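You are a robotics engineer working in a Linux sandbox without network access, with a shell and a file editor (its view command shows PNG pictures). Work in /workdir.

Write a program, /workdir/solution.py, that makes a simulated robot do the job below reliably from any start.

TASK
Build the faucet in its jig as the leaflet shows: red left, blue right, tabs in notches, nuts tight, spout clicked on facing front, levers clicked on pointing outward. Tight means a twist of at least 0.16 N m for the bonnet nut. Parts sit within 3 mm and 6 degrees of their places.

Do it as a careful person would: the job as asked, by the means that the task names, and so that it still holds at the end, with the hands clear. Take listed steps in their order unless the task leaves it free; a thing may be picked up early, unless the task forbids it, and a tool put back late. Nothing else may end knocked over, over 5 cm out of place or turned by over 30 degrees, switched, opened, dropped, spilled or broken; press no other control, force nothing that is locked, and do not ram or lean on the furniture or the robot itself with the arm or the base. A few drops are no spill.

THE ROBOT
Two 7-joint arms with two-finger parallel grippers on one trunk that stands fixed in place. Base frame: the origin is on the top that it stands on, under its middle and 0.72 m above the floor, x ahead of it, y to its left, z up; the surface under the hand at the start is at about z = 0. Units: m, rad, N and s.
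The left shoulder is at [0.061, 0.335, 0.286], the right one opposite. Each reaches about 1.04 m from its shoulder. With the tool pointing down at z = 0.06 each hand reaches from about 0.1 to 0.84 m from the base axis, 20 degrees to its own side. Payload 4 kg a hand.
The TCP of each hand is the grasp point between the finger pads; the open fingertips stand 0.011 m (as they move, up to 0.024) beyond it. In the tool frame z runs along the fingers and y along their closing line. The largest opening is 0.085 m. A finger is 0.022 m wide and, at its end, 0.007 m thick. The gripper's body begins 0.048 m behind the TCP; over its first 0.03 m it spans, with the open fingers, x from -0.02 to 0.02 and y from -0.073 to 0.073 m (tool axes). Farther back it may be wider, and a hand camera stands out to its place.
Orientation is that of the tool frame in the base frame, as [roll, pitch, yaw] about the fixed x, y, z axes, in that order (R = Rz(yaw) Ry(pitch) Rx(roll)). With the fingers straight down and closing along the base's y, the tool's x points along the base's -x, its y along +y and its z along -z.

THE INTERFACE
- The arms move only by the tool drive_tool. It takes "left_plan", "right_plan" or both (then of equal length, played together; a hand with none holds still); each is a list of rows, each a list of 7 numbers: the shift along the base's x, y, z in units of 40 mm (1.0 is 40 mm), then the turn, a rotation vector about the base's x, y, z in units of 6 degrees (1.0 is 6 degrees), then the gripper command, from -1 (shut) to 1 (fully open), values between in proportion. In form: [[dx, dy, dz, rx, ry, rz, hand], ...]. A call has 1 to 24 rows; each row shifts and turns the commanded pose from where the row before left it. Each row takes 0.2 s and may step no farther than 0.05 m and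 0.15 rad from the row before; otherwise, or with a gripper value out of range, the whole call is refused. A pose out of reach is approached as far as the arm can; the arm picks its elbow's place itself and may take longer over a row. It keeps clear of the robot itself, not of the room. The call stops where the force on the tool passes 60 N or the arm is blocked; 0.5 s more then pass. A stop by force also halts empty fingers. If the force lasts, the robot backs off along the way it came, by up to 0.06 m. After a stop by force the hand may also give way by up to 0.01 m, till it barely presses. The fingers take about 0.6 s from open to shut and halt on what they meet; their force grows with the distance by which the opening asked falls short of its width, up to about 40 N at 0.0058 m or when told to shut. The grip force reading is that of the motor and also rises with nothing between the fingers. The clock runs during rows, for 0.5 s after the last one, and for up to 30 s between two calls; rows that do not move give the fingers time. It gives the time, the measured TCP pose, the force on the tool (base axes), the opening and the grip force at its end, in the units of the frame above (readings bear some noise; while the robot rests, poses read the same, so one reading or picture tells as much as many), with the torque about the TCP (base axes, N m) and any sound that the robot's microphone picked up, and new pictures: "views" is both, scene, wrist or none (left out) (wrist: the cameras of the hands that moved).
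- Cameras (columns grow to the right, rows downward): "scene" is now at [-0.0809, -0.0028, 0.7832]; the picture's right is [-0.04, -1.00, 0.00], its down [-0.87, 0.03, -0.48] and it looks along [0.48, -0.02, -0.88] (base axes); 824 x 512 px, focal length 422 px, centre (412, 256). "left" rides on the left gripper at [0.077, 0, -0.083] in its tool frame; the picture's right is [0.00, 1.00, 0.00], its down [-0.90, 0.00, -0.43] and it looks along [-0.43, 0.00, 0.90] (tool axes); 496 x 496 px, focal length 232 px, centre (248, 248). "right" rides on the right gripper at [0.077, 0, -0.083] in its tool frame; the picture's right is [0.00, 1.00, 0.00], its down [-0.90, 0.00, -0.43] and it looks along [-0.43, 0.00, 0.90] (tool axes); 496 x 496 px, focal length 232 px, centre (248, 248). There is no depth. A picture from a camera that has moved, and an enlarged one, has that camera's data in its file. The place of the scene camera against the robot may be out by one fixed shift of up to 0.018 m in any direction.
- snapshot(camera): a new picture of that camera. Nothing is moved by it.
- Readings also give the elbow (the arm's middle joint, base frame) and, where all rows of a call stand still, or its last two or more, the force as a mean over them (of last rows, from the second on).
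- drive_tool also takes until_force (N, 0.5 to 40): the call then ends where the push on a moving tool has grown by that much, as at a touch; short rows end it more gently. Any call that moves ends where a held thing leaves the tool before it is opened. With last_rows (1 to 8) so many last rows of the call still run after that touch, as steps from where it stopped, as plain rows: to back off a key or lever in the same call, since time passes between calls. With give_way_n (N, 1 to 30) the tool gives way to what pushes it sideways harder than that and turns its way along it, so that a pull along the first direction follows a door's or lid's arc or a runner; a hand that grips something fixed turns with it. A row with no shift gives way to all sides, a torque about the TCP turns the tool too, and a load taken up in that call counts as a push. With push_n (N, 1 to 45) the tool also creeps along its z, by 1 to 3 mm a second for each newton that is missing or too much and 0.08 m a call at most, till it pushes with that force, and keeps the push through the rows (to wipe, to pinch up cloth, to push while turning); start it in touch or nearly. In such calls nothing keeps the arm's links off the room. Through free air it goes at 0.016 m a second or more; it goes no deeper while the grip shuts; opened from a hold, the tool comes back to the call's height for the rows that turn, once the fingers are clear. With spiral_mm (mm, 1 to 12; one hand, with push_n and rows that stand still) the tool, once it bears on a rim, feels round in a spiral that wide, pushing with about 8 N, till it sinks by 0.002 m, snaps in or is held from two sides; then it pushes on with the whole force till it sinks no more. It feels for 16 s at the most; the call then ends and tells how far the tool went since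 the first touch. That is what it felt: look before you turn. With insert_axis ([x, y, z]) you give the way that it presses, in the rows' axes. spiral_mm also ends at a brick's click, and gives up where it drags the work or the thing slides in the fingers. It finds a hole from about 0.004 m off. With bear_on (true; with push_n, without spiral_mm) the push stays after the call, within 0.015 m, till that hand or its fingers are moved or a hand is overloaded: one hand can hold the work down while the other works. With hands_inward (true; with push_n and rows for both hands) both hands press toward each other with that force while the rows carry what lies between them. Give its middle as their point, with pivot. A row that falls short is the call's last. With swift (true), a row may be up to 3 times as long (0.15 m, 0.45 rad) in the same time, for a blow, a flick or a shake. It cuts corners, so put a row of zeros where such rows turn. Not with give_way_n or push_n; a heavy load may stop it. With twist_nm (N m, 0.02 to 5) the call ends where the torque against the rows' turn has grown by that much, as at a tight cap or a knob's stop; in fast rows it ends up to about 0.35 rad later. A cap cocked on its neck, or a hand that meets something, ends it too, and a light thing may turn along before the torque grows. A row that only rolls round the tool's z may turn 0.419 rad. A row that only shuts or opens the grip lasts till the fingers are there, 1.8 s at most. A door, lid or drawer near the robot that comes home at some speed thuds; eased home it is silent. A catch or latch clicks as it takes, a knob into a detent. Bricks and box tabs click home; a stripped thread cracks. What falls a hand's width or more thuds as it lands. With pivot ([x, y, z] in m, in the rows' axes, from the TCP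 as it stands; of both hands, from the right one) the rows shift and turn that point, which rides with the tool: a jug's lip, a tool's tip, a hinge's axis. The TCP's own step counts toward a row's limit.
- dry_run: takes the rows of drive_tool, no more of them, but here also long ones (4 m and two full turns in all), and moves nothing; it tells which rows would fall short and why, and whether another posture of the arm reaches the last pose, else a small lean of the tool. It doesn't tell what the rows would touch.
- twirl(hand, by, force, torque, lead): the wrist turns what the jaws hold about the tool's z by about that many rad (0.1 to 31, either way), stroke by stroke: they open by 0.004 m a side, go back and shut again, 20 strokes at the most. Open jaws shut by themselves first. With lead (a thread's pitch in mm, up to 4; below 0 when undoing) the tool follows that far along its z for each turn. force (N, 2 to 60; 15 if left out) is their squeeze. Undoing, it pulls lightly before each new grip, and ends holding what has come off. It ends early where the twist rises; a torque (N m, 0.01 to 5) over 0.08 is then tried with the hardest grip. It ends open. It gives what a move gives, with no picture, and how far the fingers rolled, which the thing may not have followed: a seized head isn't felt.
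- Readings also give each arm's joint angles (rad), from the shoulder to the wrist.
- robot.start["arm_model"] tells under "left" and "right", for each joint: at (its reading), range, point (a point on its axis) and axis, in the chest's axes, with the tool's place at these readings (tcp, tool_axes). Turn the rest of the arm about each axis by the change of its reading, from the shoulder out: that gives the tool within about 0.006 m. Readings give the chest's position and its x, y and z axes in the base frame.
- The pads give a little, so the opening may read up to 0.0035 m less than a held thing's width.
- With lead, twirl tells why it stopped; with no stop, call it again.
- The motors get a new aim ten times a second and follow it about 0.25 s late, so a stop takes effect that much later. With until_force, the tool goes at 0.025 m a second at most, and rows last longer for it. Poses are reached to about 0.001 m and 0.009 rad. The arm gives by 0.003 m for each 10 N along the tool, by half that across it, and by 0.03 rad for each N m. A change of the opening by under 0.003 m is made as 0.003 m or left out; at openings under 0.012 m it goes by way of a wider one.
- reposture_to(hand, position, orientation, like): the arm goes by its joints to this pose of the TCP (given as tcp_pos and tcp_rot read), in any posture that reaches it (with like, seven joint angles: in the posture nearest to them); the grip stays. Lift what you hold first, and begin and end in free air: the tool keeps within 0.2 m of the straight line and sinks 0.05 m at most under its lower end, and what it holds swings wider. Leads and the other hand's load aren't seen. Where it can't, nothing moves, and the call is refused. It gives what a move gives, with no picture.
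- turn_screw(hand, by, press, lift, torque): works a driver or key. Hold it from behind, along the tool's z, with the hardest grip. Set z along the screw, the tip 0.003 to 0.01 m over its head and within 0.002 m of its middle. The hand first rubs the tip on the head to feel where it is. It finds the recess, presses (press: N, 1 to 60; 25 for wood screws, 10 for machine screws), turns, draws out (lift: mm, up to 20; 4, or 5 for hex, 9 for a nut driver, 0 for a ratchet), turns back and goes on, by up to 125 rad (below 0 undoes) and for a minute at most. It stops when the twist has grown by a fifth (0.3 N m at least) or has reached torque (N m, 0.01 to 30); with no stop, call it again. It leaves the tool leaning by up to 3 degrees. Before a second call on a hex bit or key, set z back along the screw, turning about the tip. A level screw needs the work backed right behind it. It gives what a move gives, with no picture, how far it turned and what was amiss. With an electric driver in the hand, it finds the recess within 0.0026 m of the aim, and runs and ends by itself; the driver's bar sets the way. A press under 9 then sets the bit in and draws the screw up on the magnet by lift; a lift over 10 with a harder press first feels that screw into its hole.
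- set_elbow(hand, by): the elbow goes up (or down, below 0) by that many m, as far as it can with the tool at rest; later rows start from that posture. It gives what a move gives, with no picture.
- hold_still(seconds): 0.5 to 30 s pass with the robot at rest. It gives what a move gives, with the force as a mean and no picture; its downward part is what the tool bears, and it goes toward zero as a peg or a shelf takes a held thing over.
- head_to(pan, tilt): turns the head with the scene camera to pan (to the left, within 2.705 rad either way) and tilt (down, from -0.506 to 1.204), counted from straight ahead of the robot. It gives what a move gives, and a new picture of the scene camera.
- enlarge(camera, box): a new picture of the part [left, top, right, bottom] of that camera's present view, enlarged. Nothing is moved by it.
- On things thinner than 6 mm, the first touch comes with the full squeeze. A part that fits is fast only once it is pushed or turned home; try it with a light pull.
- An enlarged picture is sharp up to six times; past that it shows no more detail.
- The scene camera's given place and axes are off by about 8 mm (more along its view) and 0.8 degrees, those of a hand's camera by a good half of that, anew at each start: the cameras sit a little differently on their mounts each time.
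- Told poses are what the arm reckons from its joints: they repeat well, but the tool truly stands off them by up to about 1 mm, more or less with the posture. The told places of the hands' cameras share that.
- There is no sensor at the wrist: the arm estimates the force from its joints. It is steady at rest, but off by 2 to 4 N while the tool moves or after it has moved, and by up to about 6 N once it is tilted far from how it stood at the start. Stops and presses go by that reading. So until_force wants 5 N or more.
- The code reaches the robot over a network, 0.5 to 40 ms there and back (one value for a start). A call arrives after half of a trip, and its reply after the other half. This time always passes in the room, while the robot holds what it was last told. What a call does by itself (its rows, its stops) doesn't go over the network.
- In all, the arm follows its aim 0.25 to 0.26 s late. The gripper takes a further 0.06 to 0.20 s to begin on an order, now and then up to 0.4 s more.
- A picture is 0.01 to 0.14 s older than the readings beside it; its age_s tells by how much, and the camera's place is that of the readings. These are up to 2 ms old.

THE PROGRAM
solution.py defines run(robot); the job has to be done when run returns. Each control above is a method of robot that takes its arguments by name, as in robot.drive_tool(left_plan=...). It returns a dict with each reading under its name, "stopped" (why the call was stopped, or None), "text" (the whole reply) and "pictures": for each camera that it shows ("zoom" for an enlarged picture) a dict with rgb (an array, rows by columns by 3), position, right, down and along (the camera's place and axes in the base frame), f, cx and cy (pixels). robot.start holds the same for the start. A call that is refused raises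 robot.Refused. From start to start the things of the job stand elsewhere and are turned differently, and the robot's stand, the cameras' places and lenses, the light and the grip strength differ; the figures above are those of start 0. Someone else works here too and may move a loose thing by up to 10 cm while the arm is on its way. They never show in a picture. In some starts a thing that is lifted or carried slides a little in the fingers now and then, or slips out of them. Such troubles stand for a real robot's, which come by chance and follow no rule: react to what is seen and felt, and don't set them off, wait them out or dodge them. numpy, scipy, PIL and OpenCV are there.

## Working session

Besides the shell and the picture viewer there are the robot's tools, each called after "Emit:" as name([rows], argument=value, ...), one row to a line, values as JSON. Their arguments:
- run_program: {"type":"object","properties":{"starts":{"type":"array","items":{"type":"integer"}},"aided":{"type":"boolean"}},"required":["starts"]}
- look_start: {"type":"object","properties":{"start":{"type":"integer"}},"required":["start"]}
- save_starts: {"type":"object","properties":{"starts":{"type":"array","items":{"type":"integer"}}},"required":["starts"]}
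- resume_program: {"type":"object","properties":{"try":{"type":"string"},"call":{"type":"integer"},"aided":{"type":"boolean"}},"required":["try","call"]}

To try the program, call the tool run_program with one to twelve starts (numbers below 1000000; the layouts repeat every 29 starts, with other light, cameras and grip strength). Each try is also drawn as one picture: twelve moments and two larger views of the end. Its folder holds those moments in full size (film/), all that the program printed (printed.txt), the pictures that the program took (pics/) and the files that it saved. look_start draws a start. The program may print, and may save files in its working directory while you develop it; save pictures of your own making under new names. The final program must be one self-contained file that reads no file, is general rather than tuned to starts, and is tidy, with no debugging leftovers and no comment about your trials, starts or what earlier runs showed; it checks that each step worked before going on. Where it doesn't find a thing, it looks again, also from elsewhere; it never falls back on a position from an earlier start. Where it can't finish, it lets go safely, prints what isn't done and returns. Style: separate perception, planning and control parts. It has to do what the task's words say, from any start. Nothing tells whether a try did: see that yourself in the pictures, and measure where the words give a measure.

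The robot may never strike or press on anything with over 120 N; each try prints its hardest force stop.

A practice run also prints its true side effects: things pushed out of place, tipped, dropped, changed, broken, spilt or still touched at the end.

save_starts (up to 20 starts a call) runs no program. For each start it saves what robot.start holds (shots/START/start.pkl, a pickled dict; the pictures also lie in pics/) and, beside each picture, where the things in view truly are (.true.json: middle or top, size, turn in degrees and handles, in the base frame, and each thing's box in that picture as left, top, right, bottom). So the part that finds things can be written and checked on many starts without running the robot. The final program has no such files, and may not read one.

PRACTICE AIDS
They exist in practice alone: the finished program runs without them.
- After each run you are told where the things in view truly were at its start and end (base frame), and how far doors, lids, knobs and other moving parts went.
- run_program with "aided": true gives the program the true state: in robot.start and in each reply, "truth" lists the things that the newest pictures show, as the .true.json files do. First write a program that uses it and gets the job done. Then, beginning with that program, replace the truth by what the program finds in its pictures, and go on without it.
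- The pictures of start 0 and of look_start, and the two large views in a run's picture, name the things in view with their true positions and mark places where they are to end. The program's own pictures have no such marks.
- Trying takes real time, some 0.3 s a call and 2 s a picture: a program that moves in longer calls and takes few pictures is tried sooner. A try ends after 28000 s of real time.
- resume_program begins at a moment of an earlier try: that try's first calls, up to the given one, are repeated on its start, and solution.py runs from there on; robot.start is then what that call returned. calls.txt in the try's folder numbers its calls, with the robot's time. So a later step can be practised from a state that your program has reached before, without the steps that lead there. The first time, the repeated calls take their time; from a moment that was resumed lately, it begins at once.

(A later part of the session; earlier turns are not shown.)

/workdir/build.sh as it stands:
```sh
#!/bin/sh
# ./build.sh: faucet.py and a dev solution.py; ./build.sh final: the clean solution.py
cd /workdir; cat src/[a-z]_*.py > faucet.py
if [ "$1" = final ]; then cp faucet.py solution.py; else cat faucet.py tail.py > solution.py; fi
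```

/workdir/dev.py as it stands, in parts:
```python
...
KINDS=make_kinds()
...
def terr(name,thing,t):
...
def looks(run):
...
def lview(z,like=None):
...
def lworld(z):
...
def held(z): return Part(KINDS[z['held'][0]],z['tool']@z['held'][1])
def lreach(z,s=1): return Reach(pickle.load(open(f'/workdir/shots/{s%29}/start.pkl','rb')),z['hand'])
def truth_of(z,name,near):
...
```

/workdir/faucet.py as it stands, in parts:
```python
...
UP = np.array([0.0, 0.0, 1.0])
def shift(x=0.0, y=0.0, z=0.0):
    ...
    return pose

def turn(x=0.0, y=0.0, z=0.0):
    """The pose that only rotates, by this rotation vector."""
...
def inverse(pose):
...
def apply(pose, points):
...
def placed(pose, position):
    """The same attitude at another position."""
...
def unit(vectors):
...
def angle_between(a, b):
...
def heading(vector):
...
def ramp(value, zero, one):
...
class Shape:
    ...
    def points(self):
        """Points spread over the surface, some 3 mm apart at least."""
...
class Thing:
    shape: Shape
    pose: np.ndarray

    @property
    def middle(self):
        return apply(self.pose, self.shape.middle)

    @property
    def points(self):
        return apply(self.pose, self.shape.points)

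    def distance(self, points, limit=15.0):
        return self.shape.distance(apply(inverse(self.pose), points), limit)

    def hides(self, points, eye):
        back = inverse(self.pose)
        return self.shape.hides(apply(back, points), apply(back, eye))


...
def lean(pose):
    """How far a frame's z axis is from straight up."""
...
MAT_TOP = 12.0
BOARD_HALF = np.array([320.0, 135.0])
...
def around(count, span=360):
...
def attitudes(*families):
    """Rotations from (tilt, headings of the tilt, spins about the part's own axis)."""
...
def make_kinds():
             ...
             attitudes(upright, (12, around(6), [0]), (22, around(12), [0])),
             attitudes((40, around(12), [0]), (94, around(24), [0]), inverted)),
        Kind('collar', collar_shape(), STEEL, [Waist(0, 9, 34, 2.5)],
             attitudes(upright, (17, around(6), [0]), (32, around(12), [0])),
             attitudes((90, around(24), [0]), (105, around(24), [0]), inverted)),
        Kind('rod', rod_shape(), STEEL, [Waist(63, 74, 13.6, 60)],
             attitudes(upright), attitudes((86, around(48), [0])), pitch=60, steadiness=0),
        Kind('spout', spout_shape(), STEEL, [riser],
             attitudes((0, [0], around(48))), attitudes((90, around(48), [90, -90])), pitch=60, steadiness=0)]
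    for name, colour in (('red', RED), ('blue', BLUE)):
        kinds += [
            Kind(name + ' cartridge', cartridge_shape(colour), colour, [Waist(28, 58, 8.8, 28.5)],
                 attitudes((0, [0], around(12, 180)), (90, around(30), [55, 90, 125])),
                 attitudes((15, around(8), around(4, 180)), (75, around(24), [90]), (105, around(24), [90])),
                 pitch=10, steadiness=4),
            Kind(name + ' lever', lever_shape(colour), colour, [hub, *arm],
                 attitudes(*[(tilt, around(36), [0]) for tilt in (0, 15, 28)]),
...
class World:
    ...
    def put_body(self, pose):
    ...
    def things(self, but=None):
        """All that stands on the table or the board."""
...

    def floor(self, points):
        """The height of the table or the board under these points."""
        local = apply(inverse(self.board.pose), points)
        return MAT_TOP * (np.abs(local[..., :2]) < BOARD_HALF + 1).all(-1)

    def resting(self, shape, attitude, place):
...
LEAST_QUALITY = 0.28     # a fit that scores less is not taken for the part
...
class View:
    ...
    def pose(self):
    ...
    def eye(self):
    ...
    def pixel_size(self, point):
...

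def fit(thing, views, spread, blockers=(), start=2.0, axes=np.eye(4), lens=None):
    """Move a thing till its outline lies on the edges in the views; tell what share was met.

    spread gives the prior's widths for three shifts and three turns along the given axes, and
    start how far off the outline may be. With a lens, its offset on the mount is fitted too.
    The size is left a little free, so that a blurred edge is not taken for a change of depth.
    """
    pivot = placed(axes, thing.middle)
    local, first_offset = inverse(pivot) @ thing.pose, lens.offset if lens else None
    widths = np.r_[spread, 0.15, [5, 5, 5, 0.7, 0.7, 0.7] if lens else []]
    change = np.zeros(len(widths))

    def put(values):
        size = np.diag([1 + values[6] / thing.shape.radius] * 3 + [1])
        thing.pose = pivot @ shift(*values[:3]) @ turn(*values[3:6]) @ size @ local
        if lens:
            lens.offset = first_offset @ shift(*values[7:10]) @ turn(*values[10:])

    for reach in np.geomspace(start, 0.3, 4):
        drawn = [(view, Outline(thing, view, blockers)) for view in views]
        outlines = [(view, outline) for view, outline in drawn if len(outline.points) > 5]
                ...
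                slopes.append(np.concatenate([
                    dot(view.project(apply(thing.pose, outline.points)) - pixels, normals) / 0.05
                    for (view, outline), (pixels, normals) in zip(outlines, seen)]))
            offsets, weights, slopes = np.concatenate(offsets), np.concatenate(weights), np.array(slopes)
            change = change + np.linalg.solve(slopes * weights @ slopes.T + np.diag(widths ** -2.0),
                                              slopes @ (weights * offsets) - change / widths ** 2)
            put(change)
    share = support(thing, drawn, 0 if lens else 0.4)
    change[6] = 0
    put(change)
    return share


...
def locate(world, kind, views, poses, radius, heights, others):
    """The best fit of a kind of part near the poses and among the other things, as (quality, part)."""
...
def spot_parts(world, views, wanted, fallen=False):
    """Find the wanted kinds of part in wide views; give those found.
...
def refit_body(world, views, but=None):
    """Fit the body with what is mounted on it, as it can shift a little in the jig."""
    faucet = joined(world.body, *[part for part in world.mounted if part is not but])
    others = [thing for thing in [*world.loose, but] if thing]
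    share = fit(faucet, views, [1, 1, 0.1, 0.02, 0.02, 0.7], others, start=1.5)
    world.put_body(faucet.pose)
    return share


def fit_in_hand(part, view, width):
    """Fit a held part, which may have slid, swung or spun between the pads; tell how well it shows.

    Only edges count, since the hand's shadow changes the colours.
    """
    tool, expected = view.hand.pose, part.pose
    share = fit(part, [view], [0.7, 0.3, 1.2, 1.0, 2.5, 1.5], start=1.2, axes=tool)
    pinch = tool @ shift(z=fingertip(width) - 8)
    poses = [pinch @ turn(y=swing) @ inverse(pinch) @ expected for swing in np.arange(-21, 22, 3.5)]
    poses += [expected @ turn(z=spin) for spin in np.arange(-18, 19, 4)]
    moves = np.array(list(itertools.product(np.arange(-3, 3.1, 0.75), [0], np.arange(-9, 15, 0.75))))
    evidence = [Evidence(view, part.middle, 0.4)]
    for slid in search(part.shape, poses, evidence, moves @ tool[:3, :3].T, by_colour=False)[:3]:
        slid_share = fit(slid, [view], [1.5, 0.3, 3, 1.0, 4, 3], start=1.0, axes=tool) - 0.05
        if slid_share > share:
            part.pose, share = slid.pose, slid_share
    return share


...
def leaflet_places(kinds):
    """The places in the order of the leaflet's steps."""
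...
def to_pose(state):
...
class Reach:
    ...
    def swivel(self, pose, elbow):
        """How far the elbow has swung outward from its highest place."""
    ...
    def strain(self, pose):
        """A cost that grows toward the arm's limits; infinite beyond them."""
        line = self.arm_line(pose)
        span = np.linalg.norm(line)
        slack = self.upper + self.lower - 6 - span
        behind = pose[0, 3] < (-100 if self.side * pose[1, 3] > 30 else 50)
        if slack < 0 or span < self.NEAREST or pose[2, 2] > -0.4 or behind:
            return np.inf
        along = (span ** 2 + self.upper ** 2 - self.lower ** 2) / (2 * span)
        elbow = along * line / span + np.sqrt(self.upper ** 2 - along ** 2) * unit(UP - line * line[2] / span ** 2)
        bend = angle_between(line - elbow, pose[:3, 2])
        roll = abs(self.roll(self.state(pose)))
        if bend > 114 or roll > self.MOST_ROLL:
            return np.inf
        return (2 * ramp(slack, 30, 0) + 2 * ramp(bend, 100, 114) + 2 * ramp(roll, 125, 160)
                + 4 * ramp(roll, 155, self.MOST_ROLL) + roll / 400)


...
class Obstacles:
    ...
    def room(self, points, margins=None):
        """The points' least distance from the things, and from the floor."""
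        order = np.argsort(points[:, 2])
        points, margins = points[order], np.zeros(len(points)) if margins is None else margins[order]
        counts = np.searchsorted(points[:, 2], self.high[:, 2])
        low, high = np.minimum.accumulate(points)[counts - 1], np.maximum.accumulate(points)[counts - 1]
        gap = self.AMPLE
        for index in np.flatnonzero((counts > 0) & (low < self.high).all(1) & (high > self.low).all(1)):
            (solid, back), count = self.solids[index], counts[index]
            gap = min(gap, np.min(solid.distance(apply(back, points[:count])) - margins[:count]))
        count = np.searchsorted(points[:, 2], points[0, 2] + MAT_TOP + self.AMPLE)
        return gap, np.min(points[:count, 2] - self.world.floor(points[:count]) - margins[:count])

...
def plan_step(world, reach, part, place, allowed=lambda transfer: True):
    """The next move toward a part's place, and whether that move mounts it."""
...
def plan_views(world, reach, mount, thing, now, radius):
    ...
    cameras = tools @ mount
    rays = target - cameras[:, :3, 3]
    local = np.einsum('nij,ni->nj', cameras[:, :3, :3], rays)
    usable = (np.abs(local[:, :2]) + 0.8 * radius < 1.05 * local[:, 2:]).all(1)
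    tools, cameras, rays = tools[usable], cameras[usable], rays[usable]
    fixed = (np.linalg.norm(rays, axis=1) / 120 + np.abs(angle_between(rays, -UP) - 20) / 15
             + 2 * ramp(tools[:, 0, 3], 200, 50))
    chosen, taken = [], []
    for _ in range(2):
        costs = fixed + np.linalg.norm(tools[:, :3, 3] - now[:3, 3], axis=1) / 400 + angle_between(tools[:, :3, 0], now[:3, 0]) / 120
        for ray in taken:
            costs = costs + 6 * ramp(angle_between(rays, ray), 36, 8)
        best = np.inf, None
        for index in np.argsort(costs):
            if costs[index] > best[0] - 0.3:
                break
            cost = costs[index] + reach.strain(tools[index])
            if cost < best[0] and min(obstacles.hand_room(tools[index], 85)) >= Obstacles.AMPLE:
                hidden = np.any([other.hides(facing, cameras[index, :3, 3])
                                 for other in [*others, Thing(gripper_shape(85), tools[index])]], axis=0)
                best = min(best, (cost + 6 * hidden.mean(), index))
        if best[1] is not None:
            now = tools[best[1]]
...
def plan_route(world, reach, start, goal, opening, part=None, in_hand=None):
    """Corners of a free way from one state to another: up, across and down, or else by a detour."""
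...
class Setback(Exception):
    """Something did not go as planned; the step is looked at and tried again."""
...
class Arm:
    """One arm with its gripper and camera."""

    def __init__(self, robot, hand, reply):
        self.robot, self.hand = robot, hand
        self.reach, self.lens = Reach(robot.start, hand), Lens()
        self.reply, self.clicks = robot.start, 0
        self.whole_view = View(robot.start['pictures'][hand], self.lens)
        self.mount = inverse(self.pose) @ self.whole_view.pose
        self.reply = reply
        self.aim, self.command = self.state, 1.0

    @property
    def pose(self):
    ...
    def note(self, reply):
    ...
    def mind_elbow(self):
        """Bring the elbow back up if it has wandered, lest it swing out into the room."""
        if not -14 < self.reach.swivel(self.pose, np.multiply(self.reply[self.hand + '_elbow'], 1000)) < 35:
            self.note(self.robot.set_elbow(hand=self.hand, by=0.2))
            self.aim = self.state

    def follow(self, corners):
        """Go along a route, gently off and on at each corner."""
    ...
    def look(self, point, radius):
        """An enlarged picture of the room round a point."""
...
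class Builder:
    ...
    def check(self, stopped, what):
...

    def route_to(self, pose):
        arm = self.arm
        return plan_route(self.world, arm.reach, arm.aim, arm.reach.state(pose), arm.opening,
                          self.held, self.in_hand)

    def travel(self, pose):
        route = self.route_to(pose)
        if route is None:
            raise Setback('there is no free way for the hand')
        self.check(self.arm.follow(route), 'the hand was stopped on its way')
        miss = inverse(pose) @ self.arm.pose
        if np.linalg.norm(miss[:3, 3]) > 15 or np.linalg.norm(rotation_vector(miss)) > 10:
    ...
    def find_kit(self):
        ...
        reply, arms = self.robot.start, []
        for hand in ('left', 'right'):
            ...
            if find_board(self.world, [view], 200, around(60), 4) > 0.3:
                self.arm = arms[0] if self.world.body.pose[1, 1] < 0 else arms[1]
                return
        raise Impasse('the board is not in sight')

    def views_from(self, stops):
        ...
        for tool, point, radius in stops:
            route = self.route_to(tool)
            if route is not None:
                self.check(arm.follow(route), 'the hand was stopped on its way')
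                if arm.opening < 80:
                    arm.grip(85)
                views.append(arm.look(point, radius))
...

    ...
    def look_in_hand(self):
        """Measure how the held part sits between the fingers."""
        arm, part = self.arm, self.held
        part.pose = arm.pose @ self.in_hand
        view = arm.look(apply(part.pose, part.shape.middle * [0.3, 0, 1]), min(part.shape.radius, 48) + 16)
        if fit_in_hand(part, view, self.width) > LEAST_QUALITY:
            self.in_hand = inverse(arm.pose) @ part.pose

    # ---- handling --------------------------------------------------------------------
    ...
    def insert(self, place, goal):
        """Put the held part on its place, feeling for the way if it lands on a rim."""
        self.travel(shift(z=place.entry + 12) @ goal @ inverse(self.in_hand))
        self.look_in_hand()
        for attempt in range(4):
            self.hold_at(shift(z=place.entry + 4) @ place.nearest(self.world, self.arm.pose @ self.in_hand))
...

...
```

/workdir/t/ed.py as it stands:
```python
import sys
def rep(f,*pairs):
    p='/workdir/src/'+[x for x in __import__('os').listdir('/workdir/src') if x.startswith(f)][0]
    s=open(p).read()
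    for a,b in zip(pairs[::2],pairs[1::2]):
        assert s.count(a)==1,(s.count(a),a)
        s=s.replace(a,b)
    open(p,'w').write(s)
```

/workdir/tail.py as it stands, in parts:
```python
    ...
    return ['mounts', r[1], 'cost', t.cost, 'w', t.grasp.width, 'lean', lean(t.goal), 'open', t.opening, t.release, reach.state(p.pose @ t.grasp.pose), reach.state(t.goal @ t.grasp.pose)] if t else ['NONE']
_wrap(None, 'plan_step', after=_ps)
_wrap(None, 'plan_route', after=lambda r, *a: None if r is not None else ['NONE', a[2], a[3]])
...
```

```bash
cd /workdir && cat > t/e7.py <<'E'
from ed import rep
# ---- posture
rep('d', '''        bend = angle_between(line - elbow, pose[:3, 2])
        roll = abs(self.roll(self.state(pose)))
        if bend > 114 or roll > self.MOST_ROLL:
            return np.inf
        return (2 * ramp(slack, 30, 0) + 2 * ramp(bend, 100, 114) + 2 * ramp(roll, 125, 160)
                + 4 * ramp(roll, 155, self.MOST_ROLL) + roll / 400)
''', '''        forearm, roll = unit(line - elbow), abs(self.roll(self.state(pose)))
        bend = angle_between(forearm, pose[:3, 2])
        droop = heading(np.array([forearm, np.cross(unit(np.cross(UP, line)), forearm)]) @ pose[:3, 2])
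        if bend > 114 or droop < -5 or roll > self.MOST_ROLL:
            return np.inf
        return (2 * ramp(slack, 30, 0) + 2 * ramp(bend, 100, 114) + 3 * ramp(droop, 30, 0)
                + 2 * ramp(roll, 125, 160) + 4 * ramp(roll, 155, self.MOST_ROLL) + roll / 400)
''')
rep('d', '''        """A cost that grows toward the arm's limits; infinite beyond them."""
''', '''        """A cost that grows toward the arm's limits and toward a straight wrist; infinite beyond them."""
''')
rep('e', '''    """One arm with its gripper and camera."""
''', '''    """One arm with its gripper and camera."""
    EASY_JOINTS = np.radians([10, 28, -45, 82, 20, 80, -55])    # hand ahead, elbow up and a little out
''')
rep('e', '''        self.aim, self.command = self.state, 1.0
''', '''        self.aim, self.command = self.state, 1.0
        self.easy_pose = to_pose([420, self.reach.side * 120, 340, 0, 0, 180])
''')
rep('e', '''    @property
    def state(self):
        return self.reach.state(self.pose, np.degrees(self.reply[self.hand + '_joint angles'][6]))
''', '''    @property
    def joints(self):
        return np.degrees(self.reply[self.hand + '_joint angles'])

    @property
    def state(self):
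        return self.reach.state(self.pose, self.joints[6])

    @property
    def is_contorted(self):
        """Whether the shoulder or the wrist has flipped over, so that joints run into their ends."""
        _, raising, upper_roll, _, lower_roll, bending, _ = self.joints
        return abs(upper_roll) > (100 if raising < 0 else 155) or abs(lower_roll) > (90 if bending < 0 else 140)
''')
rep('e', '''        if not -14 < self.reach.swivel(self.pose, np.multiply(self.reply[self.hand + '_elbow'], 1000)) < 35:
            self.note(self.robot.set_elbow(hand=self.hand, by=0.2))
            self.aim = self.state
''', '''        swivel = self.reach.swivel(self.pose, np.multiply(self.reply[self.hand + '_elbow'], 1000))
        if not -20 < swivel < 60:
            self.note(self.robot.set_elbow(hand=self.hand, by=0.1))
            self.aim = self.state

    def take_easy_posture(self):
        """Go by the joints to a high pose with room to move every way. The hand must be high already."""
        stopped = self.note(self.robot.reposture_to(
            hand=self.hand, position=(self.easy_pose[:3, 3] / 1000).tolist(), like=self.EASY_JOINTS.tolist(),
            orientation=Rotation.from_matrix(self.easy_pose[:3, :3]).as_euler('xyz').tolist()))
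        self.aim = self.state
        return stopped
''')
rep('e', '''    def route_to(self, pose):
        arm = self.arm
        return plan_route(self.world, arm.reach, arm.aim, arm.reach.state(pose), arm.opening,
                          self.held, self.in_hand)

    def travel(self, pose):
        route = self.route_to(pose)
        if route is None:
            raise Setback('there is no free way for the hand')
        self.check(self.arm.follow(route), 'the hand was stopped on its way')
''', '''    def go(self, state):
        """Go to a state if there is a free way; tell whether there was."""
        arm = self.arm
        route = plan_route(self.world, arm.reach, arm.aim, state, arm.opening, self.held, self.in_hand)
        if route is not None:
            self.check(arm.follow(route), 'the hand was stopped on its way')
        return route is not None

    def untangle(self):
        """Give a contorted arm its easy posture back, high over the table."""
        arm = self.arm
        if arm.is_contorted and self.go(np.r_[arm.easy_pose[:3, 3], arm.aim[3:]]):
            if np.linalg.norm((arm.pose - arm.easy_pose)[:3, 3] * [0.4, 0.4, 1]) < 50:
                self.check(arm.take_easy_posture(), 'the arm was stopped')

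    def travel(self, pose):
        self.untangle()
        if not self.go(self.arm.reach.state(pose)):
            raise Setback('there is no free way for the hand')
''')
rep('e', '''            route = self.route_to(tool)
            if route is not None:
                self.check(arm.follow(route), 'the hand was stopped on its way')
                if arm.opening < 80:
''', '''            self.untangle()
            if self.go(arm.reach.state(tool)):
                if arm.opening < 80:
''')
rep('e', '''                self.arm = arms[0] if self.world.body.pose[1, 1] < 0 else arms[1]
                return
''', '''                self.arm = arms[0] if self.world.body.pose[1, 1] < 0 else arms[1]
                return self.check(self.arm.take_easy_posture(), 'the arm was stopped')
''')
# ---- in hand
rep('e', '''        """Measure how the held part sits between the fingers."""
        arm, part = self.arm, self.held
        part.pose = arm.pose @ self.in_hand
        view = arm.look(apply(part.pose, part.shape.middle * [0.3, 0, 1]), min(part.shape.radius, 48) + 16)
        if fit_in_hand(part, view, self.width) > LEAST_QUALITY:
            self.in_hand = inverse(arm.pose) @ part.pose
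''', '''        """Measure how the held part sits between the fingers; look again if it has moved much."""
        arm, part = self.arm, self.held
        for widening in (16, 28, 20):
            part.pose = before = arm.pose @ self.in_hand
            view = arm.look(apply(before, part.shape.middle * [0, 0, 0.8]), min(part.shape.radius, 48) + widening)
            share = fit_in_hand(part, view, self.width)
            if share > 0.6 * LEAST_QUALITY:
                self.in_hand = inverse(arm.pose) @ part.pose
            if share > LEAST_QUALITY and np.linalg.norm((part.pose - before)[:3, 3]) < 6:
                return
''')
rep('c', "for swing in np.arange(-21, 22, 3.5)]", "for swing in np.arange(-45.5, 46, 3.5)]")
rep('e', '''        self.travel(shift(z=place.entry + 12) @ goal @ inverse(self.in_hand))
        self.look_in_hand()
''', '''        for _ in range(2):
            tool = shift(z=place.entry + 12) @ goal @ inverse(self.in_hand)
            self.travel(tool)
            self.look_in_hand()
            if lean(self.arm.pose @ self.in_hand) < 10:
                break
''')
rep('e', "            tool = shift(z=place.entry + 12) @ goal @ inverse(self.in_hand)\n            self.travel(tool)\n", "            self.travel(shift(z=place.entry + 12) @ goal @ inverse(self.in_hand))\n")
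rep('b', "attitudes((90, around(48), [90, -90])), pitch=60, steadiness=0)]", "attitudes((90, around(48), [90, -90]), (39, around(48), [0])),\n             pitch=60, steadiness=0)]")
# ---- floor margin
rep('b', '''    def floor(self, points):
        """The height of the table or the board under these points."""
        local = apply(inverse(self.board.pose), points)
        return MAT_TOP * (np.abs(local[..., :2]) < BOARD_HALF + 1).all(-1)
''', '''    def floor(self, points, margin=1.0):
        """The height of the table or the board under these points."""
        local = apply(inverse(self.board.pose), points)
        return MAT_TOP * (np.abs(local[..., :2]) < BOARD_HALF + margin).all(-1)
''')
rep('d', "self.world.floor(points[:count]) - margins", "self.world.floor(points[:count], 2.5) - margins")
# ---- slips of the views
rep('c', '''def fit(thing, views, spread, blockers=(), start=2.0, axes=np.eye(4), lens=None):''',
 '''def fit(thing, views, spread, blockers=(), start=2.0, axes=np.eye(4), lens=None, landmark=False):''')
rep('c', '''    The size is left a little free, so that a blurred edge is not taken for a change of depth.
''', '''    The size is left a little free, so that a blurred edge is not taken for a change of depth.
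    Two views may each slip a little, as the arm is not just where it says; a landmark sets them right.
''')
rep('c', '''    widths = np.r_[spread, 0.15, [5, 5, 5, 0.7, 0.7, 0.7] if lens else []]
''', '''    pair = [(view, view.centre, view.pixel_size(thing.middle)) for view in views if len(views) == 2]
    widths = np.r_[spread, 0.15, [5, 5, 5, 0.7, 0.7, 0.7] if lens else [0.5, 0.5] * len(pair)]
''')
rep('c', '''            lens.offset = first_offset @ shift(*values[7:10]) @ turn(*values[10:])
''', '''            lens.offset = first_offset @ shift(*values[7:10]) @ turn(*values[10:])
        for (view, centre, pixel), slip in zip(pair, values[7:].reshape(-1, 2)):
            view.centre = centre + slip / pixel
''')
rep('c', '''    change[6] = 0
''', '''    change[6:7 if lens or landmark else None] = 0
''')
rep('c', "others, start=1.5)\n    world.put_body(faucet.pose)", "others, start=1.5, landmark=True)\n    world.put_body(faucet.pose)")
E
cd t; python e7.py; cd ..; sed -i "s/_wrap(None, 'plan_step'/_wrap(Arm, 'take_easy_posture', before=lambda a: [a.joints.round(), a.state], after=lambda r, a: [r, a.joints.round(), a.state])\n_wrap(None, 'plan_step'/" tail.py; ./build.sh; export OPENBLAS_NUM_THREADS=1 PYTHONPATH=$PYTHONPATH:/workdir; cat > t/a.py <<'E'
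from dev import *
L=looks('026_start18')
z=L[28];w=lworld(z);V=[lview(L[28]),lview(L[29])];p=min(w.loose,key=lambda p:np.linalg.norm(p.middle-[630,17,22]));k=p.kind
for att,rad in ((k.rests,9),(k.rests+k.tumbles,20)):
    s,q=locate(w,k,V,[p.pose]+[placed(a,p.middle-a[:3,:3]@k.shape.middle) for a in att],rad,np.arange(-12,13,2.4),w.things(but=p));print(s,q.pose[:3,3],lean(q.pose))
for i in (83,84,85,88):
    z=L[i];p=held(z);v=lview(z);t=time.time();s=fit_in_hand(p,v,20.8);print(i,round(s,2),terr('spout',p,truth_of(z,'spout',p.middle)),time.time()-t)
i=[i for i,z in enumerate(L) if i>90 and 'wide_views' in z['tag']][0];z=L[i];w=lworld(z);w.loose=[p for p in w.loose if p.kind.name!='spout']
t=time.time();f=spot_parts(w,[lview(x) for x in L[i:i+6]],[KINDS['spout']],True);print([terr('spout',p,truth_of(L[89],'spout',p.middle)) for p in f],time.time()-t)
for p in f:
    w.loose.append(p);r=lreach(z,18);pl=leaflet_places(KINDS)[10]
    for j in range(3):
        t=time.time();tr,m=plan_step(w,r,p,pl);print(m,tr.cost,r.state(p.pose@tr.grasp.pose),r.state(tr.goal@tr.grasp.pose),time.time()-t);p.pose=tr.goal
        if m: break
E
python t/a.py
```

```text
0.8171505693765294 [629.8   17.39  21.16] 0.0007898919800448226
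0.8233084020125003 [629.8   17.4   21.19] 0.0010471136113487415
83 0.34 [-0.83 -0.14 -2.27  0.3  -0.22] 0.3161802291870117
84 0.24 [  0.14 -11.79 -34.67   4.42  -0.53] 0.25610828399658203
85 0.33 [ -0.35 -13.86 -32.78  12.7   -0.03] 0.24153900146484375
88 0.04 [ -0.79   2.86   2.15 -32.37   0.34] 0.25962209701538086
[array([ -1.37, -16.28,  -9.5 ,  -6.82,   0.8 ])] 4.972754240036011
True 1.8437957627934618 [477.67 156.45  79.28 -22.15  -1.2   91.13] [419.94  59.12 177.68  10.06   0.09  90.35] 0.05290651321411133
```

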